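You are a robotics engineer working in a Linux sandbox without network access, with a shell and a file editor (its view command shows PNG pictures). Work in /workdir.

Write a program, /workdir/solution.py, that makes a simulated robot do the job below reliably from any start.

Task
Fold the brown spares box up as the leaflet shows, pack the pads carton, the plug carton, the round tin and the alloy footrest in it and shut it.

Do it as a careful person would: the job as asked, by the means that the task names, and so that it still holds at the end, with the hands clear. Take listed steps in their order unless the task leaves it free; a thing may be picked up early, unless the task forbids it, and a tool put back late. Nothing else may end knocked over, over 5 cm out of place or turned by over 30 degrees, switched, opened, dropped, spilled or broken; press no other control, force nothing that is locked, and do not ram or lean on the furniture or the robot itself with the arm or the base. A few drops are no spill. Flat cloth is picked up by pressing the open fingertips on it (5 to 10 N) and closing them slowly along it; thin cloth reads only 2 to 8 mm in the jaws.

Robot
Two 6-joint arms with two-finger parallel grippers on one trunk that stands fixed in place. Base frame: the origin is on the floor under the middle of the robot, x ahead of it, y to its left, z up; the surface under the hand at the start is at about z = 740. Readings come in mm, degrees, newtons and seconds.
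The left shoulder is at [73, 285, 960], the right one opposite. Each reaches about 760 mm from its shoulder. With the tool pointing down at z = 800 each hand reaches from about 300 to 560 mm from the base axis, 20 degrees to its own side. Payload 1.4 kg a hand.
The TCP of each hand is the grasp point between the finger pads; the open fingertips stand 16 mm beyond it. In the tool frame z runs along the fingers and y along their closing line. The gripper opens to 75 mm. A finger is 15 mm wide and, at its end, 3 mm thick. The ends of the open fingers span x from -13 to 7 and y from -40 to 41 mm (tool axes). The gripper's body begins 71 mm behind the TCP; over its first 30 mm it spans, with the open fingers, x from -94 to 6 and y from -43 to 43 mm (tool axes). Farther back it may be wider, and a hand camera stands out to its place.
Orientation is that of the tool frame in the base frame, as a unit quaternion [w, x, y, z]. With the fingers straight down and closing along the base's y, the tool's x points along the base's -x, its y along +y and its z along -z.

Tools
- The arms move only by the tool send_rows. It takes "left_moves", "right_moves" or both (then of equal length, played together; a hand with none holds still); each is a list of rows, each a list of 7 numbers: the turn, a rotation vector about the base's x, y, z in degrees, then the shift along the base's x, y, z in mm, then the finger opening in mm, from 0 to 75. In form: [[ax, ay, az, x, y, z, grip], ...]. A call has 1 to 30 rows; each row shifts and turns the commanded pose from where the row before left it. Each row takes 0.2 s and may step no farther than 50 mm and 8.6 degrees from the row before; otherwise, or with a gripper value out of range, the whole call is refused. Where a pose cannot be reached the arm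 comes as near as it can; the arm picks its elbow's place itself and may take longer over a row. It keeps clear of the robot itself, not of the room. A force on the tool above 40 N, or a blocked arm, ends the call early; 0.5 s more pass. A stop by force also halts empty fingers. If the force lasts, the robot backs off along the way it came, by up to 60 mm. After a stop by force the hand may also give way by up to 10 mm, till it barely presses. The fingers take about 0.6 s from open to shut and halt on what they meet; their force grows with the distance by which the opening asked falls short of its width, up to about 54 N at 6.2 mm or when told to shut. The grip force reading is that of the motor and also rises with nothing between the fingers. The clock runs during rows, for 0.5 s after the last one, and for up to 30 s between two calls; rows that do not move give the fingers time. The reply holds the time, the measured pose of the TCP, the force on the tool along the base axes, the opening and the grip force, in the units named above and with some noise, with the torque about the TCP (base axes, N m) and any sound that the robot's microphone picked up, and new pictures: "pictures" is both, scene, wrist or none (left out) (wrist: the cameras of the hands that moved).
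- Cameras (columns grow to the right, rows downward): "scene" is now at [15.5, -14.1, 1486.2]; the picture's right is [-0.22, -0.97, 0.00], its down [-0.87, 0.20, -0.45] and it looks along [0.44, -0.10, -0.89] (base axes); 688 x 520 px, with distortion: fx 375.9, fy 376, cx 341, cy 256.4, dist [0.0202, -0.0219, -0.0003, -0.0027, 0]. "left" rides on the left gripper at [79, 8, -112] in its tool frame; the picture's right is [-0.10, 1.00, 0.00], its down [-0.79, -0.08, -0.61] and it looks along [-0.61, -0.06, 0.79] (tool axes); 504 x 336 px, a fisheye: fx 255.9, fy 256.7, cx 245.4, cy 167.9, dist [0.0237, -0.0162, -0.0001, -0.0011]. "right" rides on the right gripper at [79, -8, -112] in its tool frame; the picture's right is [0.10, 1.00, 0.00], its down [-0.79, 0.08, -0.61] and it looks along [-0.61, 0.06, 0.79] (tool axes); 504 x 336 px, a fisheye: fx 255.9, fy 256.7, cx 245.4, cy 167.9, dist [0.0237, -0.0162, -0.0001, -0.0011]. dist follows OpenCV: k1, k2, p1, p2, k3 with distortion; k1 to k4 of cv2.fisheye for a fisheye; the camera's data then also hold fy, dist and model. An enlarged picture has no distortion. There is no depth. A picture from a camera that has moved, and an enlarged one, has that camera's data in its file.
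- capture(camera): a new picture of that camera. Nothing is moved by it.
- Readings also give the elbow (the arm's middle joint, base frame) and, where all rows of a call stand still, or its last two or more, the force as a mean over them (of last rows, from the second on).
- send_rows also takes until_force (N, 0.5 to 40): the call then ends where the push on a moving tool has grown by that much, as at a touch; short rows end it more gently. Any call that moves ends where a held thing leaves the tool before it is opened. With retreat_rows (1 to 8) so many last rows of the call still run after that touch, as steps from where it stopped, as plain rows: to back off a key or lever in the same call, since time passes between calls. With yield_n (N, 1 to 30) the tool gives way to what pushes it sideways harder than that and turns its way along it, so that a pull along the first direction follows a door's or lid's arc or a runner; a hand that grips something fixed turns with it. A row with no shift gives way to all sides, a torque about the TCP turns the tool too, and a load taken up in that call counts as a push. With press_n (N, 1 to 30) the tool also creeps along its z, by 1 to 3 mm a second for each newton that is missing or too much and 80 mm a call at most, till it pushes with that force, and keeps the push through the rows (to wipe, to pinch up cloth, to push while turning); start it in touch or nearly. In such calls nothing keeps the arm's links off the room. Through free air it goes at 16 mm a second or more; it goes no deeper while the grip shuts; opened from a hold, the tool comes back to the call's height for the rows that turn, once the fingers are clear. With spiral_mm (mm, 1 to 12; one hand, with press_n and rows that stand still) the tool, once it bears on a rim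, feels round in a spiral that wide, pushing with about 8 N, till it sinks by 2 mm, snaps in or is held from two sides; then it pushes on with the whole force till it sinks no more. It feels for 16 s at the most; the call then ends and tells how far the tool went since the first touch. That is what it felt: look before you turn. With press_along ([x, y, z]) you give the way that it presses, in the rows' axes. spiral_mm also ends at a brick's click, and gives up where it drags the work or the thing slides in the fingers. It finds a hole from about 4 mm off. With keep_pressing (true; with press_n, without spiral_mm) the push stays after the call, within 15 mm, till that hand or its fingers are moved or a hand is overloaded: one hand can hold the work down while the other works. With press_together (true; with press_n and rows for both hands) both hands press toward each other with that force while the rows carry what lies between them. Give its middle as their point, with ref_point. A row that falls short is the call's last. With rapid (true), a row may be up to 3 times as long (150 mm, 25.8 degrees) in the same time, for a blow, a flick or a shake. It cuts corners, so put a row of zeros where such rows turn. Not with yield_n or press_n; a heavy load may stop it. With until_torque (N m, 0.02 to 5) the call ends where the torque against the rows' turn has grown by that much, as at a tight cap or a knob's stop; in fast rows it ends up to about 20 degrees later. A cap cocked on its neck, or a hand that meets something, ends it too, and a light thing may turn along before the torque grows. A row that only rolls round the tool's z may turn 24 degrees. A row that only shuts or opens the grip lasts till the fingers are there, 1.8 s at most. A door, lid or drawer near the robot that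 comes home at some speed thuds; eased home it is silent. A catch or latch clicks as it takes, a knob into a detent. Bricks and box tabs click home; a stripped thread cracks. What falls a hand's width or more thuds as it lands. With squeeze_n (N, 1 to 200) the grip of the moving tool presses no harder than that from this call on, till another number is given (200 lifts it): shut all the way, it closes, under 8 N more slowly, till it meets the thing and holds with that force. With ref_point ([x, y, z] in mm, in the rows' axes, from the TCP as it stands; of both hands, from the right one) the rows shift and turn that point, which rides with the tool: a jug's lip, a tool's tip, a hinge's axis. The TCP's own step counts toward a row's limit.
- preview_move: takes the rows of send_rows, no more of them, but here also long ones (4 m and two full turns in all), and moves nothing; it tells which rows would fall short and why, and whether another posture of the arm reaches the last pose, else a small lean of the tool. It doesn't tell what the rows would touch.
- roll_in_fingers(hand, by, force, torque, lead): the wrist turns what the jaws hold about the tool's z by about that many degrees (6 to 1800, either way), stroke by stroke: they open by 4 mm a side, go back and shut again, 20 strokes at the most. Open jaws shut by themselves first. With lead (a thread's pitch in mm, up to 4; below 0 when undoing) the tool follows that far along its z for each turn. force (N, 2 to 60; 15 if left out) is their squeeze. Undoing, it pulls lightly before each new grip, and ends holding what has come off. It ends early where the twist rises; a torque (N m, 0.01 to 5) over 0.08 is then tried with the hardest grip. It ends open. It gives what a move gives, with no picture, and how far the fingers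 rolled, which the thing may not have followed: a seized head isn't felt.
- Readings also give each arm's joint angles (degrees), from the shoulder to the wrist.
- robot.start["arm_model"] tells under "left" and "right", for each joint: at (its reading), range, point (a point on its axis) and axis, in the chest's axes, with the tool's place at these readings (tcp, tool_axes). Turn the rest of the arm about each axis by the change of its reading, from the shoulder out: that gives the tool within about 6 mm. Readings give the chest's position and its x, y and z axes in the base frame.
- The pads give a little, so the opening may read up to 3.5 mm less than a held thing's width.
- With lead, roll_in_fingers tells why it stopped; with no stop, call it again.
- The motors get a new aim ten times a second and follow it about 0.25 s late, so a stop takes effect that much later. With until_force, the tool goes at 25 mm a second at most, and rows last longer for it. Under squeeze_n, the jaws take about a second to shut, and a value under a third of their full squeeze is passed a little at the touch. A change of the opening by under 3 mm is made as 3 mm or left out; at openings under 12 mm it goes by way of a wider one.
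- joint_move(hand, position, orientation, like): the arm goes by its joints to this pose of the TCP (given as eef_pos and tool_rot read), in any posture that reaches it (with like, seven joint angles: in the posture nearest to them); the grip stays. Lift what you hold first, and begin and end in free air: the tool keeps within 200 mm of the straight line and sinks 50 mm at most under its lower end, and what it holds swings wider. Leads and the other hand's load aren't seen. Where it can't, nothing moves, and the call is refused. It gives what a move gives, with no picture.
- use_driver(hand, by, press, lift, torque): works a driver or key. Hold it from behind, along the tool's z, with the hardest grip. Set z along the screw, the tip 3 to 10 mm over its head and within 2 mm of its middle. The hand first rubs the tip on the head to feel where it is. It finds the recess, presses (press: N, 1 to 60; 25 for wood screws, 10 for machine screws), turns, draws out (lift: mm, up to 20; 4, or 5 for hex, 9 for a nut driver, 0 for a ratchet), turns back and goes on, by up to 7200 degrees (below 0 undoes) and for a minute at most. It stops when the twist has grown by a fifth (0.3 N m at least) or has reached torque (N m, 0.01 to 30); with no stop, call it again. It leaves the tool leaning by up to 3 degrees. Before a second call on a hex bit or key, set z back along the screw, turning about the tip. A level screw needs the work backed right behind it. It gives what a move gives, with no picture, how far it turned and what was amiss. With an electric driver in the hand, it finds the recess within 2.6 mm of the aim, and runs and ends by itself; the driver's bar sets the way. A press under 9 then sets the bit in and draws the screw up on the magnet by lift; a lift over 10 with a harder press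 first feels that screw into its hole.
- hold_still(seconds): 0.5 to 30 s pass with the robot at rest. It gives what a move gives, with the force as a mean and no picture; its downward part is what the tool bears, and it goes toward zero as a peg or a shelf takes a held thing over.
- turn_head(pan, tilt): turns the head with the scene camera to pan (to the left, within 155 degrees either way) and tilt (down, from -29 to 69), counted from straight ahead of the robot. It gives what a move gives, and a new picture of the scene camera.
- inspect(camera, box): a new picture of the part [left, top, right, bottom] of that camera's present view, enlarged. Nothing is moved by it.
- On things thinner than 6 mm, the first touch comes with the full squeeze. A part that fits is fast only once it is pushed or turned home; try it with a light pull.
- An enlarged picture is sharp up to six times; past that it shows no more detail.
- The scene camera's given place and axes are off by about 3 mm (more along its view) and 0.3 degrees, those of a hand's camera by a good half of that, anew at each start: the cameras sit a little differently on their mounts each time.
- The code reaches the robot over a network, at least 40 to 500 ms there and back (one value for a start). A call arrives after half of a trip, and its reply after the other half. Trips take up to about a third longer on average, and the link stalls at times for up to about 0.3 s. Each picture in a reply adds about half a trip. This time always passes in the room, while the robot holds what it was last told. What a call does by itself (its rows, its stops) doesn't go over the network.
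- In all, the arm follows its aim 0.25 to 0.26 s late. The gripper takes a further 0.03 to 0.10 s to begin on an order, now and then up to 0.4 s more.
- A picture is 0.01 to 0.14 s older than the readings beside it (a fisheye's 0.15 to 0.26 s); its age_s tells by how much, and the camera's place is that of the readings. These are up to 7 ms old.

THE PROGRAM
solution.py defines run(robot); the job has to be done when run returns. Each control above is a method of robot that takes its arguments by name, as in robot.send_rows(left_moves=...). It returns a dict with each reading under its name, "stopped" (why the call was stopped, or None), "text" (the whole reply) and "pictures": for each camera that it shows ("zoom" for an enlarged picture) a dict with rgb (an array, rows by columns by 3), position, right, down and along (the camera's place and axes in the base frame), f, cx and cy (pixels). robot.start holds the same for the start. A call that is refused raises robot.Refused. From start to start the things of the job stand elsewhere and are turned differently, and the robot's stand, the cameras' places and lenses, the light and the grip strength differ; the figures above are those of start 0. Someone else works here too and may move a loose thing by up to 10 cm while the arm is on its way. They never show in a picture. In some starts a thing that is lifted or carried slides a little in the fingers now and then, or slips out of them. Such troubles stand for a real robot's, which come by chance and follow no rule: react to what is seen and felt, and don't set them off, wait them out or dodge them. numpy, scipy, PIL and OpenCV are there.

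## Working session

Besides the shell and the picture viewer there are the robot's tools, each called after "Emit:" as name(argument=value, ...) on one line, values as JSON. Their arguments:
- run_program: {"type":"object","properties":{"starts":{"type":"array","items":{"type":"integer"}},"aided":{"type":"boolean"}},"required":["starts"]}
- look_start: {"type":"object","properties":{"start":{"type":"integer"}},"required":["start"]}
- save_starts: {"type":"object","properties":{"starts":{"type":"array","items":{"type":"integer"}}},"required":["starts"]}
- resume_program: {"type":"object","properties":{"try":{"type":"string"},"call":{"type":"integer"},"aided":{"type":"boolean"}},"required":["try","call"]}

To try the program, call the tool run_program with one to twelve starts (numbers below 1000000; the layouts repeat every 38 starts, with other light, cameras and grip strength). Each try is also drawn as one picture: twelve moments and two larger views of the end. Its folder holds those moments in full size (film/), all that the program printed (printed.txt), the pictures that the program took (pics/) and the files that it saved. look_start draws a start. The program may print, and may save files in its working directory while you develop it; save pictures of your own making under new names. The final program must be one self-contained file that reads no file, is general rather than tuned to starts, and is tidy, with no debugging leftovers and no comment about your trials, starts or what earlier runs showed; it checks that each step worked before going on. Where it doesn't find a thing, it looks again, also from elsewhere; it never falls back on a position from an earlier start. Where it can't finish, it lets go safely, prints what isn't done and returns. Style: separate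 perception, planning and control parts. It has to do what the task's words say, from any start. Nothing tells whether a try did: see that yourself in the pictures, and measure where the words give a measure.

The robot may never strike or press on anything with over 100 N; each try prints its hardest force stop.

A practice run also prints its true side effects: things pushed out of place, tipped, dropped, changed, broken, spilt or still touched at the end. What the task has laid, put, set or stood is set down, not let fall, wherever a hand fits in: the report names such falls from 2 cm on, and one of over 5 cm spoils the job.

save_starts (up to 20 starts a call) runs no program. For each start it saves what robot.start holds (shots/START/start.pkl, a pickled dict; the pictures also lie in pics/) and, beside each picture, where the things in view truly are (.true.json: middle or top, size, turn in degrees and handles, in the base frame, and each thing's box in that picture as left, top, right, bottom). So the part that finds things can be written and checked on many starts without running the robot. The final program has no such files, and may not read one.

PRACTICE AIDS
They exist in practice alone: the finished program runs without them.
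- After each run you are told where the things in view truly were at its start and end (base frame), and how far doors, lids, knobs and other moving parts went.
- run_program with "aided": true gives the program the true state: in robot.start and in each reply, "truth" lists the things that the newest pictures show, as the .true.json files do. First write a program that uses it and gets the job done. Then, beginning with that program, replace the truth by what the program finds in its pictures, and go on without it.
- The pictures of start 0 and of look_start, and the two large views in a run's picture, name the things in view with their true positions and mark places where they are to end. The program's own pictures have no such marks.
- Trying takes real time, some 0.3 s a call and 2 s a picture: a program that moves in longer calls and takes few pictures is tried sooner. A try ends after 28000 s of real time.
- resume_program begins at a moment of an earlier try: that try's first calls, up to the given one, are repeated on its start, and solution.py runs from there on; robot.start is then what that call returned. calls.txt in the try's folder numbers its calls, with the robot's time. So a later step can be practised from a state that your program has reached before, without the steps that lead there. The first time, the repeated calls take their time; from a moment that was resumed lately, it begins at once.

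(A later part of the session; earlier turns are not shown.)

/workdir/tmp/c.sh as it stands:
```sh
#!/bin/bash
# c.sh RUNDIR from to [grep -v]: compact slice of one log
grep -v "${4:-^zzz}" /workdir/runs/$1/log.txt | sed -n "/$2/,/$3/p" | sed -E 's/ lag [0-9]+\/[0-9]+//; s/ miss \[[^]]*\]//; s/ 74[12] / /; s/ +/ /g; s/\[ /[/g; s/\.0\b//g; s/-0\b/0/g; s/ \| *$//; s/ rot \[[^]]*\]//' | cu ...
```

```bash
cd /workdir; cat lib/d_control.py lib/j_job.py exp/common.py exp/full.py
```

```text
# ======================================================================
# Control: the two arms
# ======================================================================

STIFFNESS = vec(80, 80, 80, 22, 15, 15)
FRICTION_LAG = vec(0.33, 1.1, 0.8, 0.7, 0.55, 0.55)
WRIST_DELAY = vec(0, 0, 0, 0.17, 0.16, 0.13)
LINK_FLEX = 0.11
MOST_GIVE = 12.0
ROW_TIME = 0.2
TIP = vec(1.5, 0, 16)
STAND = (((-44, 0, -60), 232, 930), ((84, 0, -122), 194, 893))


class Failure(Exception):
    """A step cannot be done or did not work."""


class PoseError:
    """Learns how the true tool pose differs from the one read: joint offsets, sag, play, and the seat of base and hand."""

    SPREADS = np.r_[[1.5] * 6, 0.01, 0.08, 0.12, 0.25, 0.4, 0.2, [0.05] * 6, [2.5] * 3, [0.25] * 3, [6.0] * 3,
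                    0.4, 0.6, 0.3]
    TYPICAL = np.r_[[0.0] * 6, 0, 0.03, 0.1, 0.35, 0.4, 0, -0.14, -0.03, 0, 0, -0.13, -0.1, [0.0] * 9, 0, -1.1, 0]
    MASSES = ((1, 1, vec(0, 0, 132), 1.5), (2, 2, vec(122, 0, 55), 1.0), (3, 3, vec(50, 0, 20), 0.5),
              (4, 4, vec(0, 0, -40), 0.4), (5, 4, vec(80, 0, -50), 0.7))

    def __init__(self, kin):
        self.kin = kin
        self.mean, self.cov = self.TYPICAL.copy(), np.diag(self.SPREADS ** 2)

    def gravity(self, q):
        motions, torques = self.kin.links(q), np.zeros(6)
        for link, origin, offset, mass in self.MASSES:
            centre = apply(motions[link], self.kin.points[origin] + offset)
            for j in range(link + 1):
                axis, arm = motions[j][:3, :3] @ self.kin.axes[j], centre - apply(motions[j], self.kin.points[j])
                torques[j] += (axis[1] * arm[0] - axis[0] * arm[1]) * 9.81e-3 * mass
        return torques

    def basis(self, q, heading):
        jac, tool = self.kin.jacobian(q), self.kin.forward(q)
        swing = np.radians(np.cross(np.eye(3), tool[:3, 3] - self.kin.base)).T
        return np.c_[jac, jac * self.gravity(q), jac * heading, np.kron(np.eye(2), tool[:3, :3]),
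                     np.block([[np.eye(3), swing], [np.zeros((3, 3)), np.eye(3)]])]

    def true_pose(self, q, heading):
        """The joints' share of the error is applied exactly, the seats' share to first order."""
        m = self.mean
        tool = self.kin.forward(q + m[:6] + m[6:12] * self.gravity(q) + m[12:18] * heading)
        return frame(pos=m[24:27]) @ about(self.kin.base, m[27:30], 1.0) @ tool @ frame(turn(m[21:24]), m[18:21])

    def spreads(self, q):
        basis = self.basis(q, np.zeros(6))
        variance = np.diag(basis @ self.cov @ basis.T)
        return np.sqrt(variance[:3].max()) + 1.0, np.sqrt(variance[3:].max()) + 0.3

    def learn(self, q, heading, seen, cov, centre, doubt):
        """seen: the tool's pose as a picture of the box gives it; doubt: covariance of the box's x, y and yaw.
        Returns the box's share of the miss, and the doubt that is left."""
        expected, size = self.true_pose(q, heading), len(self.mean)
        miss = np.r_[seen[:3, 3] - expected[:3, 3], rotvec(seen[:3, :3] @ expected[:3, :3].T)]
        swing = np.r_[np.radians(np.cross(Z, seen[:3, 3] - centre)), Z]
        basis = np.c_[self.basis(q, heading), -np.eye(6)[:, :2], -swing]
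        prior = block_diag(self.cov, doubt)
        noise = cov + np.diag([0.6 ** 2] * 3 + [0.12 ** 2] * 3)
        gain = prior @ basis.T @ np.linalg.inv(basis @ prior @ basis.T + noise)
        step, left = gain @ miss, prior - gain @ basis @ prior
        self.mean, self.cov, self.miss = self.mean + step[:size], left[:size, :size], miss
        return step[size:], left[size:, size:]


def read_pose(reply, name):
    w, x, y, z = reply[name + "_tool_rot"]
    return frame(Rotation.from_quat([x, y, z, w]).as_matrix(), reply[name + "_eef_pos"])


class Arm:
    """One arm's state: what it was told (aim), what it is meant to reach (goal) and where it truly is (pose)."""

    def __init__(self, name, start):
        self.name, self.side = name, 1 if name == "left" else -1
        self.kin = Kinematics(start["arm_model"][name], vec(*start["chest position"]))
        self.error = PoseError(self.kin)
        self.mount = inverse(read_pose(start, name)) @ View(start["pictures"][name]).given
        self.heading, self.trim = np.zeros((2, 6))
        self.q = self.kin.solve(read_pose(start, name))[0]
        self.read(start)
        self.grip = float(np.clip(self.opening, 0, 75))
        self.forget_aim()

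    def read(self, reply):
        q = self.kin.solve(read_pose(reply, self.name))[0]
        self.heading = np.clip(self.heading + (q - self.q) / 0.4, -1, 1)
        self.q, self.opening = q, reply[self.name + "_opening"]
        self.force, self.squeeze = vec(*reply[self.name + "_ft_force"]), reply[self.name + "_finger_force"]
        if self.name + "_joint angles" in reply:
            self.posture = list(reply[self.name + "_joint angles"])

    def forget_aim(self):
        """After a stop the robot holds the pose that it has reached."""
        self.aim, self.goal_q, self.goal = self.kin.forward(self.q), self.q, self.pose
        self.lead, self.push = np.zeros((2, 6))

    @property
    def pose(self):
        return self.error.true_pose(self.q, self.heading)

    def point(self, at):
        """Where a point of the tool truly is, with the links bent by the present push."""
        return apply(self.error.true_pose(self.q - LINK_FLEX * self.give(self.q, self.push), self.heading), at)

    def joints_for(self, pose):
        """The readings at which the tool truly has this pose."""
        wanted = pose
        for _ in range(3):
            q, margin = self.kin.solve(wanted)
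            wanted = pose @ inverse(self.error.true_pose(q, np.zeros(6))) @ self.kin.forward(q)
        return self.kin.solve(wanted)

    def margin(self, pose):
        """Above 0 if the arm reaches the pose without meeting a joint's limit or the robot's stand."""
        q, margin = self.joints_for(pose)
        for point, front, top in STAND:
            x, _, z = apply(self.kin.forward(q), point)
            margin = min(margin, max(x - front, z - top) / 2)
        return margin

    def hulls(self, pose, opening):
        """Hand and arm as convex point sets, with the tool at this pose."""
        return [apply(pose, part) for part in hand_parts(opening)] + arm_parts(self.kin, self.kin.solve(pose)[0])

    def give(self, q, push):
        """By how many degrees the joints yield while the tool exerts this force (N) and torque (N m)."""
        jac = self.kin.jacobian(q)
        give = np.degrees((np.degrees(jac[:3].T @ push[:3]) / 1000 + jac[3:].T @ push[3:]) / STIFFNESS)
        return give / max(1.0, np.abs(give).max() / MOST_GIVE)

    def shortfall(self, play=2.0):
        """By how far the fingertips fall short of their goal, and the further push that would make up for it."""
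        short = apply(self.goal, TIP) - self.point(TIP)
        lever = self.goal[:3, :3] @ TIP
        jac = self.kin.jacobian(self.q)
        swing = np.degrees(jac[:3]) + np.cross(jac[3:].T, lever).T
        force = np.linalg.solve(swing / STIFFNESS @ swing.T / 1000, short - np.clip(short, -play, play))
        return np.linalg.norm(short), np.r_[force, np.cross(lever, force) / 1000]

    def sample(self, steps, speed):
        """Joint angles, opening and push for each row along straight legs between the waypoints."""
        samples, pose, grip, push = [], self.goal, self.grip, self.push
        for step in steps:
            shift, angle = distance(pose, step.pose)
            target = grip if step.grip is None else step.grip
            count = int(np.ceil(max(shift / (ROW_TIME * speed), angle / min(6.0, 0.06 * speed), abs(target - grip) / 25,
                                    np.linalg.norm((step.push - push)[:3]) / 4, step.wait / ROW_TIME, 0.5) - 1e-6))
            for share in np.arange(1, count + 1) / count:
                q, margin = self.joints_for(blend(pose, step.pose, share))
                if margin < -1:
                    raise Failure("the %s arm cannot reach %s" % (self.name, np.round(step.pose[:3, 3])))
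                samples.append((q, grip + (target - grip) * share, push + (step.push - push) * share))
            pose, grip, push = step.pose, target, step.push
        return samples

    def swing(self, poses, grip, speed):
        """Samples that go from pose to pose by the joints."""
        samples, q = [], self.goal_q
        for pose in poses:
            target, margin = self.joints_for(pose)
            if margin < -1:
                raise Failure("the %s arm cannot reach %s" % (self.name, np.round(pose[:3, 3])))
            shift, angle = distance(self.kin.forward(q), self.kin.forward(target))
            count = int(max(shift / (ROW_TIME * speed), angle / 7, np.abs(target - q).max() / 7)) + 1
            samples += [(q + (target - q) * share, grip, np.zeros(6)) for share in np.arange(1, count + 1) / count]
            q = target
        return samples

    def rows(self, samples):
        """The samples as rows, led ahead by the friction's lag, the wrist's delay and the yield under the push."""
        rows, samples = [], samples + samples[-1:]
        for n, (q, self.grip, self.push) in enumerate(samples):
            rate = (samples[min(n + 1, len(samples) - 1)][0] - self.goal_q) / (2 * ROW_TIME)
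            self.lead = np.clip(self.lead + (q - self.goal_q) / 0.15, -1, 1)
            self.goal_q = q
            command = q + FRICTION_LAG * self.lead + WRIST_DELAY * rate + self.trim
            command += (1 + LINK_FLEX) * self.give(q, self.push)
            aim = self.kin.forward(np.clip(command, *self.kin.limits.T))
            row = np.r_[rotvec(aim[:3, :3] @ self.aim[:3, :3].T), aim[:3, 3] - self.aim[:3, 3]]
            row /= max(1.0, np.linalg.norm(row[:3]) / 8.55, np.linalg.norm(row[3:]) / 49.5)
            self.aim = frame(turn(row[:3]) @ self.aim[:3, :3], self.aim[:3, 3] + row[3:])
            rows.append([*map(float, row), float(np.clip(self.grip, 0, 75))])
        self.goal = self.error.true_pose(self.goal_q, np.zeros(6))
        return rows


class Step:
    """A waypoint: true tool pose, finger opening (None: unchanged), the force that the tool's point at pushes with
    (or force and torque about the TCP), and the least time for the leg."""

    def __init__(self, pose, grip=None, push=(0, 0, 0), at=(0, 0, 16), wait=0.0):
        self.pose, self.grip, self.wait = pose, grip, wait
        self.push = push if len(push) == 6 else np.r_[push, np.cross(pose[:3, :3] @ at, push) / 1000]


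class Rig:
    """Sends paths to the robot and keeps both arms' state."""

    def __init__(self, robot):
        self.robot = robot
        self.left, self.right = Arm("left", robot.start), Arm("right", robot.start)
        self.arms = (self.left, self.right)
        self.reply = robot.start

    def other(self, arm):
        return self.right if arm is self.left else self.left

    def take(self, reply):
        self.reply = reply
        for arm in self.arms:
            if arm.name + "_eef_pos" in reply:
                arm.read(reply)
        return reply

    def move(self, arm, *steps, **options):
        return self.move_both({arm: steps}, **options)

    def move_both(self, paths, speed=150.0, free=False, **options):
        """Follow the waypoints at speed mm a second; free: they end in free air, where the miss trims the joints.
        Returns why the robot stopped early, or None."""
        return self.play({arm: arm.sample([s if isinstance(s, Step) else Step(s) for s in steps], speed)
                          for arm, steps in paths.items()}, free, **options)

    def follow(self, arm, steps, speed=80.0, within=5.5, most=8.0):
        """Go from waypoint to waypoint against a load that is not well known: push on by what the arm falls short."""
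        extra = np.zeros(6)
        for step in steps:
            for _ in range(2):
                stop = self.move(arm, Step(step.pose, step.grip, step.push + extra, wait=step.wait), speed=speed)
                if self.trace: self.trace(extra)  # dev
                if stop:
                    return stop
                short, push = arm.shortfall()
                extra = 0.8 * extra + 0.8 * push
                extra /= max(1.0, np.linalg.norm(extra[:3]) / most)
                if short < within:
                    break
            if short > 3 * within:
                return "blocked"
        return None

    trace = None  # dev

    def play(self, plans, free=False, **options):
        length = max(len(samples) for samples in plans.values())
        for part in np.array_split(np.arange(length), int(np.ceil(length / 29))):
            moves = {arm.name + "_moves": arm.rows([samples[min(n, len(samples) - 1)] for n in part])
                     for arm, samples in plans.items()}
            reply = self.take(self.robot.send_rows(**moves, **options))
            if reply["stopped"]:
                for arm in self.arms:
                    arm.forget_aim()
                return reply["stopped"]
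            if "out of reach" in reply["text"]:
                log("OUT OF REACH", [v for k, v in reply.items() if "out of reach" in k])  # dev
                return self.hold_measured(plans)
        for arm in plans if free else ():
            arm.trim = np.clip(arm.trim + 0.3 * np.clip(arm.goal_q - arm.q, -0.8, 0.8), -1.0, 1.0)
        return None

    def hold_measured(self, arms, rise=15.0):
        """After a call that fell short the aim is not known: set it anew a little above the present pose."""
        for arm in arms:
            pose = frame(pos=Z * rise) @ arm.kin.forward(arm.q)
            x, y, z, w = Rotation.from_matrix(pose[:3, :3]).as_quat()
            try:
                self.take(self.robot.joint_move(hand=arm.name, position=pose[:3, 3].tolist(), orientation=[w, x, y, z],
                                                like=arm.posture))
            except self.robot.Refused as refusal:
                log("REFUSED", refusal)  # dev
                pose = arm.kin.forward(arm.q)
            arm.forget_aim()
            arm.aim = pose
        return "out of reach"


# ======================================================================
# The job: its steps in order, each with its check
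# ======================================================================

LOCKED = dict(front=90.0, top=90.0, inner=90.0, near=89.0, far=89.0, near_front=90.0, far_front=90.0)
SHUT = dict(back=90.0, lid=90.0, flap=90.0, near_back=90.0, far_back=90.0, near_wing=90.0, far_wing=90.0)


class Job(Folder, Packer):
    """The whole job. Each step can be begun again after a failure."""

    def steps(self):
        """The inner wall's crease is worked first: once the sides stand, the hand has no room for that."""
        return [("find the blank and the things", self.look_round),
                ("clear the bench", self.clear_bench),
                ("lay the blank out", self.lay_out),
                ("work the inner wall's crease", partial(self.crease, "inner", 0, -X, (368, 150), bend=0, least=32)),
                ("fold the far side up", partial(self.stand_up, "far", 35, (-10, -110), 28, 81.0)),
                ("fold the near side up", partial(self.stand_up, "near", 32, (-10, -110), 15, 81.0)),
                ("turn the ears in", self.fold_ears),
                ("roll the front wall and lock it", self.fold_front),
                ("fold the lid's flap up", partial(self.crease, "flap", 0, -X, (380, -90), bend=25, least=48, room=30)),
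                ("fold the lid's far wing up", partial(self.stand_up, "far_wing", 235, (-20, 135), 22, 92.0)),
                ("fold the lid's near wing up", partial(self.stand_up, "near_wing", 235, (-20, 135), 22, 92.0)),
                ("raise the back wall", self.fold_back),
                *[("pack the " + name, partial(self.pack, name)) for name in KINDS],
                ("shut the lid", self.close)]

    def look_round(self):
        self.take_stock()
        self.seek(*KINDS)
        self.survey(self.right)

    def lay_out(self):
        self.park(self.right)
        self.survey(self.left)
        self.bring(385, 125, 110)
        self.park(self.left)
        self.survey(self.right, 2)
        self.bring(375, 125, 40, yaw=5)

    def fold_ears(self):
        self.seek(*KINDS)
        self.clear_bench()
        self.bring(375, 0, 15, yaw=2)
        self.tuck_ears(self.left, ("near_back", "far_back"), (-10, -105))
        self.tuck_ears(self.right, ("far_front", "near_front"), (-10, 112))

    def fold_front(self):
        self.bring(375, 0, 25, yaw=2, room=55)
        before = self.box
        self.roll_front()
        self.expect(**LOCKED)
        if not self.as_expected(20):
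            self.eyes.box = before.changed(front=45.0, top=35.0, inner=68.0)
            self.review(front=(0, 90), top=(0, 70), inner=(30, 90))
            raise Failure("the front wall has not locked")

    def fold_back(self):
        self.bring(385, -90, 25)
        if self.box["back"] < 25:
            self.raise_back()
            self.expect(back=42.0, lid=2.0)
        self.review(back=(0, 70))
        if self.box["back"] < 25:
            raise Failure("the back wall does not stay up")

    def close(self):
        self.review(back=(10, 80), lid=(0, 70))
        self.travel(self.left, self.box.pose @ hand(0, (-90, 25), (60, 40, 170)), 0)
        self.look(self.left)
        self.park(self.left)
        self.travel(self.right, self.box.pose @ hand(0, (90, 25), (0, -110, 100)), 0)
        self.look(self.right)
        before = self.box
        self.shut_lid()
        self.expect(**SHUT)
        if not self.as_expected(8):
            self.eyes.box = before.changed(back=50.0, lid=35.0)
            self.review(back=(20, 90), lid=(0, 90))
            raise Failure("the lid does not stay shut")

    def as_expected(self, most):
        """Whether no more than so many square centimetres of card stand out beyond the outline that the box should have."""
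        good = self.review()
        log("   overhang %.1f" % overhang(self.eyes.zoom(box_points(self.box), 60), self.box))  # dev
        return good and overhang(self.eyes.zoom(box_points(self.box), 60), self.box) < most

    def let_go(self):
        """Free both hands and take them clear of the work."""
        self.holder = None
        for arm in self.rig.arms:
            if distance(arm.goal, PARK[arm.name])[0] > 30:
                self.rig.hold_measured([arm], 4)
                if arm.opening > 14 and arm.squeeze > 8 and arm.grip < 5:
                    self.release(arm, False)
                grip = min(75.0, arm.opening + 12) if arm.opening > 1 else 0
                self.rig.move(arm, Step(arm.goal, grip, wait=0.6), raised(arm.goal, max(0.0, TABLE_Z + 90 - arm.point(TIP)[2])),
                              speed=80, squeeze_n=200)
        self.park()

    def attempt(self, step, tries=3):
        """Do a step; after a failure let go, look again and begin it anew. Returns whether it is done."""
        for n in range(tries):
            try:
                if n:
                    self.let_go()
                    if self.box:
                        self.review() or self.review(**self.eyes.doubtful({}))
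                step()
                return True
            except (Failure, self.rig.robot.Refused) as trouble:
                print("Trouble:", trouble)
                log("TROUBLE", trouble)  # dev
        return False


def run(robot):
    job = Job(robot)
    steps = job.steps()
    while steps and job.attempt(steps[0][1]):
        steps.pop(0)
    job.attempt(job.let_go)
    print("Not done: " + "; ".join(name for name, _ in steps) if steps else "The box is folded, packed and shut.")


# ---------------------------------------------------------------- development helpers
import json, time
np.set_printoptions(linewidth=220, suppress=True, precision=1)
LOGF = open('log.txt', 'w')
SHORT = {'left side':'near','right side':'far','left front ear':'near_front','right front ear':'far_front','left back ear':'near_back','right back ear':'far_back','front wall':'front','wall top':'top','inner wall':'inner','back wall':'back','lid':'lid','lid flap':'flap','left lid wing':'near_wing','right lid wing':'far_wing'}
def log(*a):
    LOGF.write(' '.join(str(x) for x in a) + '\n'); LOGF.flush()
ITEMS = {'pads carton': 'pads', 'plug carton': 'plug', 'round tin': 'tin', 'alloy footrest': 'rest'}
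def truth_of(reply):
    t = reply.get('truth') or []
    if isinstance(t, dict): t = t.get('things', [])
    out = {}
    for x in t:
        n = x['name']
        if n == 'brown spares box': out['box'] = (*x['centre'], x['yaw'], x['tilt'])
        elif n in ITEMS: out[ITEMS[n]] = (*x['centre'], x['yaw'], x['tilt'])
        elif n[17:] in SHORT: out[SHORT[n[17:]]] = x['now']
    return out
LAST = {}
TRUTH = {}
def tell(rig, tag, arm=None, ref=None, at=(1.5, 0, 16)):
    s = f"[{rig.reply.get('t')}] {tag}"
    if arm is not None and arm.name + '_moment' in rig.reply:
        dq = arm.kin.solve(arm.aim)[0] - arm.q; J = arm.kin.jacobian(arm.q)
        tau = -(np.degrees(J[:3].T @ arm.force) / 1000 + J[3:].T @ vec(*rig.reply[arm.name + '_moment']))
        with open('joints.txt', 'a') as f: f.write('%-22s dq %s tau %s lead %s trim %s\n' % (tag, dq.round(1), np.array2string(tau, precision=2), arm.lead.round(1), arm.trim.round(1)))
    if arm is not None:
        ref = inverse(ref) if ref is not None else np.eye(4)
        tip = apply(ref @ arm.pose, at)
        s += f" {arm.name[0]} g {arm.opening} gF {rig.reply.get(arm.name + '_finger_force'):.0f} tip {tip.round()} off {(tip - apply(ref @ arm.goal, at)).round()} rot {rotvec(arm.pose[:3, :3] @ arm.goal[:3, :3].T).round()} F {arm.force.round()} lag %.0f/%.0f" % distance(arm.aim, arm.kin.forward(arm.q))
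    T = truth_of(rig.reply); TRUTH.update(T)
    new = {k: v for k, v in T.items() if np.abs(np.subtract(v, LAST.get(k, 0))).max() > (2.01 if k in ITEMS.values() else 1.5)}; LAST.update(new)
    text = rig.reply.get('text') or ''
    if rig.reply.get('stopped') or tag.strip()[:4] in ('palm', 'home', 'shut'):
        with open('stops.txt', 'a') as f: f.write(tag + '\n' + text[:2500] + '\n')
    log(s.replace('. ', ' ').replace('.]', ']').replace('  ', ' '), '|', ' '.join(f'{k}={v:.0f}' if np.ndim(v) == 0 else (k if k != 'box' else '') + '(%d %d %d %d %d)' % v for k, v in new.items()), (rig.reply.get('stopped') or '').split(' (the read')[0].split('; the comm')[0].replace('stopped in ', 'STOP ').replace('the force on the tool passed its limit at', 'F').replace('the arm was ', ''))
def seen(eyes, arm, ok, names=()):
    b = eyes.box; T = TRUTH; t = T.get('box', (0,) * 5)
    log('   look', arm.name[0] if arm else 'HEAD', ok, '#%d' % getattr(eyes.robot, 'calls', 0), 'n', eyes.fit.count, 'sup %.2f' % eyes.fit.support, 'box %.0f %.0f %.1f (%d %d %d)' % (b['x'], b['y'], b['yaw'], t[0], t[1], t[3]), ' '.join('%s %.0f(%.0f)' % (k, b[k], T.get(k, 0)) for k in PANELS if k in names or abs(b[k] - T.get(k, b[k])) > 12))

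import pickle, base64, io, zlib, os
class Counted:
    def __init__(self, robot, calls=0): self._r, self.calls, self.start, self.Refused = robot, calls, robot.start, robot.Refused
    def __getattr__(self, name):
        f = getattr(self._r, name)
        def g(*a, **k):
            self.calls += 1
            r = f(*a, **k)
            for line in (r.get('text') or '').split('\n'):
                if any(w in line.lower() for w in ('sound', 'click', 'thud', 'heard', 'micro')): log('   SOUND', line[:120])
            return r
        return g
def _flat(o, seen):
    if isinstance(o, Counted): return ('@robot',)
    if type(o).__name__ in ('function', 'Fit'): return None
    if isinstance(o, np.ndarray): return None if o.size > 50000 else o
    if globals().get(type(o).__name__) is type(o):
        if id(o) in seen: return ('@ref', id(o))
        seen.add(id(o)); return ('@obj', id(o), type(o).__name__, _flat(o.__dict__, seen))
    if isinstance(o, dict): return {k: _flat(v, seen) for k, v in o.items()}
    if isinstance(o, (list, tuple)): return type(o)(_flat(v, seen) for v in o)
    return o
def _unflat(o, seen, robot):
    if isinstance(o, tuple) and o and isinstance(o[0], str) and o[0][:1] == '@':
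        if o[0] == '@robot': return robot
        if o[0] == '@ref': return seen[o[1]]
        x = seen[o[1]] = object.__new__(globals()[o[2]]); x.__dict__.update(_unflat(o[3], seen, robot)); return x
    if isinstance(o, dict): return {k: _unflat(v, seen, robot) for k, v in o.items()}
    if isinstance(o, (list, tuple)): return type(o)(_unflat(v, seen, robot) for v in o)
    return o
def checkpoint(name, job):
    robot = job.rig.robot
    open(f'ck_{name}_{robot.calls}.pkl', 'wb').write(pickle.dumps((robot.calls, _flat(job, set())))); log('CHECKPOINT', name, robot.calls)
def restore(robot):
    robot = Counted(robot)
    saved = [pickle.loads(zlib.decompress(base64.b64decode(c))) for c in CK]
    saved = [(calls, _unflat(job, {}, robot)) for calls, job in saved]
    robot.calls, job = min(saved, key=lambda s: abs(s[1].rig.reply['t'] - robot.start.get('t', s[1].rig.reply['t'])) + np.abs(np.subtract(s[1].rig.reply.get('left_eef_pos', 0), robot.start.get('left_eef_pos', 0))).sum())
    log('restored', robot.calls, job.rig.reply['t'], robot.start.get('t'))
    job.rig.take(robot.capture(camera='scene'))
    return job
CK = None
def peek(job, cam, point, half=22):
    """zoom of a wrist camera round a world point"""
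    v = View(dict(job.rig.robot.start['pictures'][cam.name])) if cam.name in job.rig.robot.start.get('pictures', {}) else None
    c = apply(inverse(cam.pose @ cam.mount), point); r = np.hypot(*c[:2]); t = np.arctan2(r, c[2])
    px = vec(250, 168) + 256 * t * c[:2] / r
    job.rig.robot.inspect(camera=cam.name, box=[int(np.clip(px[0] - 1.5 * half, 0, 503 - 3 * half)), int(np.clip(px[1] - half, 0, 335 - 2 * half)), int(np.clip(px[0] + 1.5 * half, 3 * half, 503)), int(np.clip(px[1] + half, 2 * half, 335))])

def sync(job, *names):
    T = {}
    for x in job.rig.take(job.rig.robot.capture(camera='scene')).get('truth') or []:
        if x['name'][17:] in SHORT: T[SHORT[x['name'][17:]]] = x['now']
    job.eyes.box = job.box.changed(**{n: T[n] for n in names if n in T}); log('sync', {n: round(T[n]) for n in names if n in T})

def dev_run(robot, last=99):
    import traceback
    job = restore(robot) if CK else Job(Counted(robot))
    steps = job.steps()
    while getattr(job, 'stage', 0) < min(last, len(steps)):
        name, step = steps[getattr(job, 'stage', 0)]; log('STEP', name, job.rig.reply.get('t'))
        if not job.attempt(step): log('GAVE UP', name); break
        job.stage = getattr(job, 'stage', 0) + 1; checkpoint(str(job.stage), job)
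    job.attempt(job.let_go); tell(job.rig, 'end')
    return job
def run(robot):
    dev_run(robot)
```

```bash
cd /workdir; for s in 23 0; do echo "== $s"; tmp/c.sh 055_start$s "STEP fold the near side" "GAVE UP" | cut -c1-150 | head -75; done
```

```text
== 23
STEP fold the near side up 403.5
[418.6] drag [[6, -2, 0]] | (393 122 0 0) 
[420.6] drag [[-2, 1, 0]] | (400 120 0 0) 
[423.3] dragged
 weak look 0.67 n 90
 look l True #166 n 112 sup 0.84 box 393 119 0.4 (400 120 0) 
 look l True #168 n 137 sup 0.93 box 394 118 0.3 (400 120 0) 
[436.6] shut l g 57.5 gF 16 tip [-6 -2 4] off [4 -2 1] F [-5 -1 20] | (394 120 0 0) 
[440.1] lever 40 52 l g 33.2 gF 0 tip [-1 0 1] off [-6 0 -8] F [-4 0 16] | near=6 
[446.5] near
 look l True #176 n 140 sup 0.95 box 389 120 0.2 (394 119 0) near 3(6)
[456.1] shut l g 56.7 gF 15 tip [-5 -1 4] off [4 -1 1] F [-6 0 21] | (389 119 0 0) 
[459.7] lever 42 52 l g 48.5 gF 16 tip [-2 1 1] off [0 1 -3] F [-3 0 17] | near=45 
[466.2] near | (391 120 0 0) near=17 
 look l True #184 n 140 sup 0.94 box 386 121 0.1 (391 120 0) near 17(17)
[476] shut l g 55 gF 14 tip [-6 0 4] off [4 0 1] F [-5 -2 20] | (387 120 0 0) 
[479.6] lever 42 49 l g 46.6 gF 15 tip [-3 1 0] off [-1 1 -4] F [-3 0 17] | near=65 
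[486.1] near | (388 122 0 0) near=32 
 look l True #192 n 132 sup 0.94 box 383 122 0.1 (388 122 0) near 31(32)
 look l True #194 n 165 sup 0.90 box 382 120 0.3 (388 122 0) 
[498.5] shut l g 43.9 gF 6 tip [-4 -1 5] off [3 -1 2] F [-4 0 14] | (384 121 -1 0) near=34 
[500.1] lever 48 43 l g 31.1 gF 2 tip [-2 1 5] off [0 0 0] F [4 0 1] | near=54 STOP row 4 (left hand): the held thing left the tool
[505.5] near | (389 121 0 0) near=32 
 look l True #202 n 161 sup 0.88 box 382 120 0.2 (389 121 0) near 30(32)
[515.2] shut l g 42.2 gF 6 tip [-4 -2 5] off [2 -2 3] F [-6 0 14] | (385 121 0 0) near=36 
[516.7] lever 48 43 l g 31.5 gF 3 tip [-3 0 5] off [0 0 0] F [3 0 1] | near=52 STOP row 3 (left hand): the held thing left the tool
[522.1] near | (391 121 1 0) near=32 
 look l True #210 n 162 sup 0.90 box 386 118 0.7 (391 121 1) near 28(32)
 look l True #212 n 128 sup 0.93 box 386 118 0.5 (391 121 1) 
[534.8] shut l g 46 gF 5 tip [-6 -1 4] off [1 -1 1] F [-4 -1 18] | (387 121 0 0) near=37 
[538.9] lever 42 44 l g 28.1 gF 2 tip [-5 -1 1] off [-8 0 -8] F [-1 1 17] | near=99 
[545.3] near | near=50 
 look l True #220 n 114 sup 0.86 box 379 121 0.6 (386 121 0) near 51(50)
 look l True #222 n 161 sup 0.88 box 379 120 0.5 (386 121 0) 
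[557.9] shut l g 34.6 gF 1 tip [-5 -3 5] off [3 -3 2] F [-5 2 13] | (381 121 0 0) 
[560.6] pinch l g 2.1 gF 49 tip [-2 -3 4] off [2 -3 2] F [-4 0 12] | near=90 
[565.4] bent 48 l g 4.2 gF 58 tip [-14 -6 4] off [-9 -6 1] F [-7 -1 17] | (390 122 743 -2 1) near=129 
[571.7] near | (390 123 0 0) near=69 
 look l True #231 n 147 sup 0.87 box 386 119 0.4 (390 123 0) near 63(69)
[584.5] hold r g 0 gF 42 tip [-16 -105 -2] off [-6 5 -5] F [0 -5 23]
[587.9] over l g 0 gF 45 tip [-34 -2 33] off [1 -2 4] F [-4 0 12] | near=139 near_front=-5 near_back=-4 
[590.3] pressed l g 0 gF 45 tip [-38 -3 29] off [0 -3 5] F [-5 -1 17] | near=146 near_front=-19 near_back=-19 
[597.2] near | near=82 near_front=-7 near_back=-7 
 look l True #242 n 93 sup 0.75 box 382 121 0.3 (390 123 0) near 100(82)
CHECKPOINT 6 242
STEP turn the ears in 597.2
 find pads carton 0.78 [273. -408.] 90
 find plug carton 0.61 [272. -304.] 88
 find round tin 0.64 [396. -300.] 0
 find alloy footrest 0.67 [336. -298.] -93
[633.7] drag [[7, -10, 0]] | (381 34 -2 0) 
[635.7] drag [[-1, 0, 0]] | (389 26 -1 0) 
[638.6] dragged
 weak look 0.69 n 43
 weak look 0.57 n 67
 look l False #252 n 67 sup 0.57 box 376 0 0.3 (389 26 -1) near 100(82)
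 look HEAD True #255 n 331 sup 0.81 box 383 25 -1.1 (389 26 -1) near 100(82)
 weak look 0.65 n 46
 weak look 0.55 n 65
 look l False #257 n 65 sup 0.55 box 383 25 -1.1 (389 26 -1) near 100(82)
[659.9] drag [[4, -1, 0]] | (379 8 -2 0) far=83 
[662.6] dragged
 weak look 0.50 n 50
 weak look 0.62 n 72
 look l False #263 n 72 sup 0.62 box 371 1 -1.1 (379 8 -2) near 100(82)
 look HEAD True #266 n 329 sup 0.80 box 374 6 -2.2 (379 8 -2) near 100(82)
 weak look 0.64 n 47
 weak look 0.59 n 68
 look l False #268 n 68 sup 0.59 box 374 6 -2.2 (379 8 -2) near 100(82)
[688.3] hold r g 0 gF 41 tip [-14 -101 0] off [-4 4 -3] F [0 -6 23]
 stance (-1, 0) 29
 weak look 0.66 n 65
 look l True #274 n 89 sup 0.82 box 373 4 -2.8 (379 8 -2) near 98(82)
[699.1] got near_back l g 0 gF 42 tip [-84 121 28] off [-2 2 -4] F [1 0 1] | near=73 
[701.5] left near_back | near=71 
== 0
STEP fold the near side up 458.4
[470.4] drag [[-4, 3, 0]] | (388 114 6 0) 
[472.8] dragged
 look l True #217 n 87 sup 0.92 box 391 117 6.7 (388 114 6) far 110(83)
 weak look 0.67 n 101
 look l True #219 n 139 sup 0.95 box 392 117 6.4 (388 114 6) 
[483.4] shut l g 57.6 gF 15 tip [-6 -2 -3] off [4 -2 -6] F [-6 -2 19] | (383 114 6 0) 
[486.7] lever 42 52 l g 31.3 gF 0 tip [3 -2 -5] off [-2 -2 -15] F [-2 0 15] | near=5 
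[492] near
 look l True #227 n 140 sup 0.95 box 387 118 6.3 (383 114 6) near 4(5)
[500.1] shut l g 56.8 gF 15 tip [-5 -2 -3] off [5 -2 -6] F [-6 -2 20] | (377 113 6 0) 
[503.3] lever 42 52 l g 31.5 gF 0 tip [4 -3 -5] off [0 -3 -15] F [-3 1 15]
[508.7] near | (379 114 6 0) 
 look l True #235 n 139 sup 0.95 box 383 119 6 (379 114 6) near 4(5)
[516.9] shut l g 56.3 gF 14 tip [-5 -3 -3] off [5 -3 -6] F [-6 0 20] | (373 113 6 0) 
[520.1] lever 42 52 l g 33.7 gF 0 tip [7 -4 -5] off [3 -4 -14] F [-4 1 15] | (371 113 6 0) 
[525.4] near | (373 114 6 0) 
 look l True #243 n 139 sup 0.93 box 377 120 6 (373 114 6) near 5(6)
OUT OF REACH ["row 8 (row 8: the arm would meet the robot's body; short by 0 mm and 0 degrees)"]
[534.3] shut l g 49.5 gF 13 tip [-1 -5 -3] off [5 -5 -5] F [-4 0 16] | (371 114 6 0) 
[537.6] lever 42 52 l g 48.3 gF 16 tip [0 -6 -4] off [1 -6 -8] F [-4 1 16] | near=53 
[542.8] near | near=21 
 look l True #252 n 139 sup 0.95 box 376 121 6 (372 115 6) near 17(21)
OUT OF REACH ["row 7 (row 7: the arm would meet the robot's body; short by 1 mm and 0 degrees)"]
REFUSED it found no way there; nothing moved
[550.1] shut l g 53.4 gF 8 tip [-1 -3 -4] off [8 -3 -6] F [-4 -3 22] | (363 113 5 0) 
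[553.5] lever 48 49 l g 41 gF 11 tip [6 -4 -1] off [6 -4 -7] F [0 -3 18] | near=78 
[559] near | (356 120 6 0) near=38 
 look l True #261 n 132 sup 0.94 box 360 126 5.9 (356 120 6) near 35(38)
[567.3] drag [[-1, -1, 0]] | (384 116 7 0) 
[569.7] dragged
 look l True #267 n 96 sup 0.84 box 388 115 6.5 (384 116 7) 
 look l True #269 n 161 sup 0.87 box 387 118 6.7 (384 116 7) 
[580] shut l g 32.5 gF 2 tip [-2 -3 -2] off [1 -3 -4] F [-2 2 11] | (379 114 7 0) near=50 
[582.4] pinch l g 2 gF 54 tip [0 -3 -2] off [5 -3 -4] F [-5 1 13] | (376 113 7 0) near=90 
[586.7] bent 54 l g 4.4 gF 54 tip [-13 -4 8] off [-8 -4 6] F [-8 -1 20] | (391 113 749 5 5) near=131 far=81 
[592.1] near | (394 115 8 0) near=70 far=84 
 look l True #278 n 136 sup 0.81 box 399 116 7.3 (394 115 8) near 64(70)
[602.8] hold r g 0 gF 41 tip [-16 -105 -1] off [-6 5 -4] F [-1 -4 23]
[605.6] over l g 0 gF 38 tip [-36 -1 29] off [-2 -1 1] F [-2 1 8] | near=137 near_front=-2 near_back=-2 
[607.6] pressed l g 0 gF 38 tip [-41 -3 24] off [-4 -3 1] F [-4 -1 16] | near=144 near_front=-15 near_back=-15 
[613.1] near | near=80 near_front=-3 near_back=-3 
 look l True #289 n 97 sup 0.76 box 393 118 8.2 (394 115 8) near 100(80)
CHECKPOINT 6 289
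STEP turn the ears in 613.1
 find pads carton 0.81 [338. -289.] 90
 find plug carton 0.74 [275. -396.] -91
 find round tin 0.67 [364. -387.] 0
 find alloy footrest 0.69 [276. -302.] -92
transfer pads carton [338. -289.] 90 grasp [0. 0. 0.] 2 70 to [340. -292.] 90
 find pads carton 0.81 [336. -291.] 90
[643.1] down r g 69.9 gF 0 tip [1 0 3] off [1 0 -2] F [0 1 3]
[646.7] got r g 47.9 gF 16 tip [0 0 3] off [0 0 -2] F [-1 0 3]
[651.3] set r g 47.9 gF 16 tip [2 0 3] off [2 0 -1] F [1 0 4]
 find pads carton 0.80 [334. -292.] 91
[670.3] drag [[5, -6, 0]] | (379 33 6 0) 
[672.1] drag [[-3, 3, 0]] | (385 26 6 0) 
[674.5] dragged
 look l True #309 n 63 sup 0.83 box 392 25 5.2 (385 26 6) near 100(80)
[681.1] drag [[6, 1, 0]] | (367 6 4 0) 
[683.6] dragged
 look l True #315 n 50 sup 0.79 box 368 6 3.1 (367 6 4) near 100(80)
[694.4] hold r g 0 gF 42 tip [-15 -101 1] off [-5 4 -2] F [-1 -5 23]
 stance (-1, -14) 15
 weak look 0.60 n 65
 weak look 0.64 n 69
 look l False #321 n 69 sup 0.64 box 368 6 3.1 (367 6 4) near 100(80)
[703.1] got near_back l g 0 gF 42 tip [-82 120 30] off [-1 0 -2] F [1 1 2] | near=72 
[704.9] left near_back | near=69 
 weak look 0.65 n 72
 look l True #326 n 74 sup 0.70 box 370 5 3.7 (367 6 4) near 120(69) near_back -1(-4)
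[712] got near_back l g 0 gF 42 tip [-76 120 25] off [-4 1 -2] F [-1 0 2]
[713.8] left near_back
 weak look 0.61 n 65
 weak look 0.69 n 61
```

```bash
cd /workdir; cat lib/c_vision.py | sed -n 1,215p
```

```text
# ======================================================================
# Perception: the box
# ======================================================================

def in_polygon(points, polygon):
    x, y = points[:, :1], points[:, 1:2]
    a, b = polygon, np.roll(polygon, -1, 0)
    dy = np.where(b[:, 1] == a[:, 1], 1e-9, b[:, 1] - a[:, 1])
    crossing = ((a[:, 1] > y) != (b[:, 1] > y)) & (x < a[:, 0] + (y - a[:, 1]) * (b[:, 0] - a[:, 0]) / dy)
    return crossing.sum(1) % 2 == 1


def panel_edges(spacing=4.0):
    """Points along the panels' edges: panel, place and outward normal."""
    rows = []
    loops = [(n, panel.outline, 1) for n, panel in enumerate(PANELS.values())] + [(0, slot, -1) for slot in SLOTS]
    for n, loop, sense in loops:
        for a, b in sides(loop):
            length = np.linalg.norm(b - a)
            if length < 7:
                continue
            normal = vec(b[1] - a[1], a[0] - b[0]) / length
            if in_polygon(np.array([(a + b) / 2 + 0.1 * normal]), loop)[0]:
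                normal = -normal
            for s in np.linspace(2.5, length - 2.5, int(length / spacing)):
                rows.append([n, *(a + (b - a) * s / length), *(sense * normal)])
    rows = np.array(rows)
    return rows[:, 0].astype(int), rows[:, 1:3], rows[:, 3:5]


EDGE_PANEL, EDGE_POINT, EDGE_NORMAL = panel_edges()


def cast(frames, eye, points):
    """For rays from the eye through the points: the first panel met (-1: none) and how far along (1: at the point)."""
    nearest, which = np.full(len(points), np.inf), np.full(len(points), -1)
    for n, (name, panel) in enumerate(PANELS.items()):
        back = inverse(frames[name])
        start, ends = apply(back, eye), apply(back, points)
        level = CARD if start[2] > CARD / 2 else 0.0
        share = (level - start[2]) / np.where(ends[:, 2] == start[2], 1e-9, ends[:, 2] - start[2])
        hits = start[:2] + share[:, None] * (ends[:, :2] - start[:2])
        met = (share > 0) & (share < nearest) & in_polygon(hits, panel.outline)
        if panel.parent is None:
            met &= ~(in_polygon(hits, SLOTS[0]) | in_polygon(hits, SLOTS[1]))
        nearest[met], which[met] = share[met], n
    return which, nearest


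def brownness(rgb):
    """High on the card, low on the bench, the robot and the leaflet."""
    r, g, b = cv2.split(cv2.GaussianBlur(rgb.astype(np.float32), (0, 0), 0.6))
    return (r - b) + 0.35 * g


def card_mask(rgb):
    r, g, b = cv2.split(cv2.GaussianBlur(rgb.astype(np.float32), (0, 0), 0.8))
    total = r + g + b + 20
    warm = (r - b) / total
    warm -= np.median(warm)
    return (warm > 0.055) & (g > 0.66 * r) & (g < 1.02 * r) & (b > 0.3 * g) & (total > 110)


def top_view(view, image, x_range, y_range, z, scale):
    """The picture laid onto a level plane: rows along x, columns along y, scale px per mm."""
    xs, ys = np.meshgrid(np.arange(*x_range, 1 / scale), np.arange(*y_range, 1 / scale), indexing="ij")
    pixels = view.project(np.stack([xs, ys, np.full_like(xs, z)], -1))
    return view.sample(image, pixels), view.inside(pixels)


PLATE_SHADOW = 200.0


def shadow(box, eye, scale, half):
    """The box's outline as the eye sees it against the bench, drawn round its middle like a top view."""
    shape = np.zeros((2 * half + 1, 2 * half + 1), np.float32)
    for slab in box.slabs():
        points = eye + (slab - eye) * (TABLE_Z - eye[2]) / (slab[:, 2:] - eye[2]) - box.pose[:3, 3]
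        cv2.fillConvexPoly(shape, cv2.convexHull(np.round(16 * (points[:, 1::-1] * scale + half)).astype(np.int32)), 1.0, shift=4)
    return shape


def find_box(view, box, yaws):
    """Match the outline of a box with these folds at each turn. Returns it, and the share of it that looks like card."""
    scale, x0, y0, half = 0.25, -300.0, -800.0, 100
    card, seen = top_view(view, card_mask(view.rgb).astype(np.float32), (x0, 1200), (y0, 1200), TABLE_Z, scale)
    seen[:int((PLATE_SHADOW - x0) * scale)] = False
    evidence = np.where(seen, 1.6 * card - 0.6, 0).astype(np.float32)
    best = None
    for yaw in yaws:
        shape = shadow(box.changed(yaw=yaw), view.pose[:3, 3], scale, half)
        rim = cv2.dilate(shape, np.ones((7, 7))) - shape
        _, score, _, (col, row) = cv2.minMaxLoc(cv2.matchTemplate(evidence, shape - rim, cv2.TM_CCORR))
        if best is None or score > best[0]:
            patch = np.s_[row:row + 2 * half + 1, col:col + 2 * half + 1]
            share = (card[patch] * seen[patch] * shape).sum() / shape.sum()
            best = score, box.changed(x=x0 + (row + half) / scale, y=y0 + (col + half) / scale, yaw=yaw), share
    return best[1:]


def overhang(view, box):
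    """How many square centimetres of card stand out beyond the outline that the box should have."""
    scale, half = 0.5, 200
    ranges = [(box[axis] - half / scale, box[axis] + (half + 0.5) / scale) for axis in "xy"]
    card = top_view(view, card_mask(view.rgb).astype(np.float32), *ranges, TABLE_Z, scale)[0] > 0.5
    shape = cv2.dilate(shadow(box, view.pose[:3, 3], scale, half), np.ones((5, 5)))
    labels = cv2.connectedComponents((card | (shape > 0)).astype(np.uint8))[1]
    beyond = ((labels == labels[half, half]) & (shape == 0)).astype(np.uint8)
    return cv2.morphologyEx(beyond, cv2.MORPH_OPEN, np.ones((2, 2))).sum() / scale ** 2 / 100


class Fit:
    """Fits the box's edges to a picture. free: the box's unknowns with their spreads;
    camera: the spreads (mm, degrees) of the camera's own pose, if that is unknown too."""

    def __init__(self, view, box, free=None, camera=None, blocked=None, pivot=None, skip=()):
        self.view, self.start, self.blocked = view, box, blocked
        self.used = np.array([name not in skip for name in PANELS])[EDGE_PANEL]
        self.names = list(free or {})
        spreads = [free[name] for name in self.names]
        self.spreads = vec(*spreads, *(np.repeat(camera, 3) if camera else ()))
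        self.values = np.zeros(len(self.spreads))
        self.pivot = view.pose[:3, 3] if pivot is None else pivot
        self.image = brownness(view.rgb)
        self.support, self.count, self.errors = 0.0, 0, self.spreads

    def unpack(self, values):
        box = self.start.changed(**{n: self.start[n] + v for n, v in zip(self.names, values)})
        rest = values[len(self.names):]
        if len(rest) == 0:
            return box, self.view.pose
        return box, frame(pos=rest[:3]) @ about(self.pivot, rest[3:], 1.0) @ self.view.pose

    @staticmethod
    def place(box, panels, points):
        frames = np.array(list(box.frames().values()))[panels]
        return np.einsum("nij,nj->ni", frames[:, :3, :3], points) + frames[:, :3, 3]

    def outline(self, box, camera):
        """The edge points that show against the bench: panel, place on the blank, pixel, and normal in the picture."""
        frames, eye = box.frames(), camera[:3, 3]
        above = vec(*[apply(inverse(f), eye)[2] > CARD / 2 for f in frames.values()])
        local = np.c_[EDGE_POINT, CARD * above[EDGE_PANEL]]
        outward = np.c_[EDGE_NORMAL, np.zeros(len(local))]
        points = self.place(box, EDGE_PANEL, local)
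        pixels = self.view.project(points, camera)
        along = self.view.project(self.place(box, EDGE_PANEL, local + np.cross(outward, Z)), camera) - pixels
        across = self.view.project(self.place(box, EDGE_PANEL, local + outward), camera) - pixels
        normals = along[:, ::-1] * (1, -1) / np.maximum(np.linalg.norm(along, axis=1, keepdims=True), 1e-6)
        width = (normals * across).sum(1)
        normals *= np.sign(width)[:, None]
        ok = self.used & self.view.inside(pixels, 4) & (np.abs(width) > 0.25 * np.linalg.norm(along, axis=1))
        ok &= cast(frames, eye, self.place(box, EDGE_PANEL, local - outward))[0] == EDGE_PANEL
        for step in (1.0, 4.0):
            ok &= cast(frames, eye, self.place(box, EDGE_PANEL, local + step * outward))[0] < 0
        if self.blocked is not None:
            ok &= ~self.blocked(points, eye)
        return EDGE_PANEL[ok], local[ok], pixels[ok], normals[ok]

    def search(self, pixels, normals, reach):
        """Along each normal, the offset of the best step from card to bench, and its strength."""
        steps = np.arange(-reach - 2, reach + 2.01, 0.5)
        profile = self.view.sample(self.image, pixels[:, None] + steps[None, :, None] * normals[:, None])
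        fall = profile[:, :-4] - profile[:, 4:]
        offsets = steps[2:-2]
        best = np.argmax((fall * np.exp(-0.5 * (offsets / (1.2 * reach)) ** 2))[:, 1:-1], axis=1) + 1
        rows = np.arange(len(best))
        left, mid, right = fall[rows, best - 1], fall[rows, best], fall[rows, best + 1]
        shift = np.clip((left - right) / np.minimum(2 * (left - 2 * mid + right), -1e-6), -1, 1)
        return offsets[best] + 0.5 * shift, mid

    def locate(self, shift, angle):
        """The slide of the box on the bench, within these bounds, that lays its outline best on the picture's edges."""
        panels, local, pixels, normals = self.outline(self.start, self.view.pose)
        if len(panels) < 8:
            return np.eye(4)
        points, centre = self.place(self.start, panels, local), self.start.pose[:3, 3]
        width = 5.0 * self.view.focal[0] / np.median(np.linalg.norm(points - self.view.pose[:3, 3], axis=1))
        image = cv2.GaussianBlur(self.image, (0, 0), 0.3 * width)
        steps = np.arange(-shift, shift + 1, 4.0)
        slides = np.array([(x, y, 0) for x in steps for y in steps])
        best = None
        for yaw in np.arange(-angle, angle + 0.1, 1.5):
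            pixels = self.view.project(apply(about(centre, Z, yaw), points[::2]) + slides[:, None])
            fall = self.view.sample(image, pixels - width * normals[::2]) - self.view.sample(image, pixels + width * normals[::2])
            scores = (np.clip(fall, -10, 25) * self.view.inside(pixels, 2)).mean(1) - 0.01 * np.linalg.norm(slides, axis=1)
            if best is None or scores.max() > best[0]:
                best = scores.max(), frame(pos=slides[scores.argmax()]) @ about(centre, Z, yaw)
        return best[1]

    def scan(self, name, angles):
        """The fold of one crease at which the edges that hang on it fit best."""
        box, camera = self.unpack(self.values)
        self.used = np.isin(EDGE_PANEL, [list(PANELS).index(n) for n in carried(name)])
        scores = []
        for angle in angles:
            _, _, pixels, normals = self.outline(box.changed(**{name: angle}), camera)
            strength = self.search(pixels, normals, 2.5)[1] if len(pixels) else np.zeros(0)
            scores.append(np.clip(strength - 8, -8, 20).sum() - 0.1 * abs(angle - box[name]))
        return float(angles[np.argmax(scores)])

    def run(self, reach):
        """Refine, starting with a search of reach pixels to either side."""
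        while True:
            box, camera = self.unpack(self.values)
            panels, local, pixels, normals = self.outline(box, camera)
            if len(panels) < 8:
                self.support, self.count = 0.0, 0
                break
            offsets, strength = self.search(pixels, normals, reach)
            strong = strength > max(6.0, 0.25 * np.percentile(strength, 80))
            slopes = []
            for nudge in 0.05 * np.eye(len(self.values)):
```

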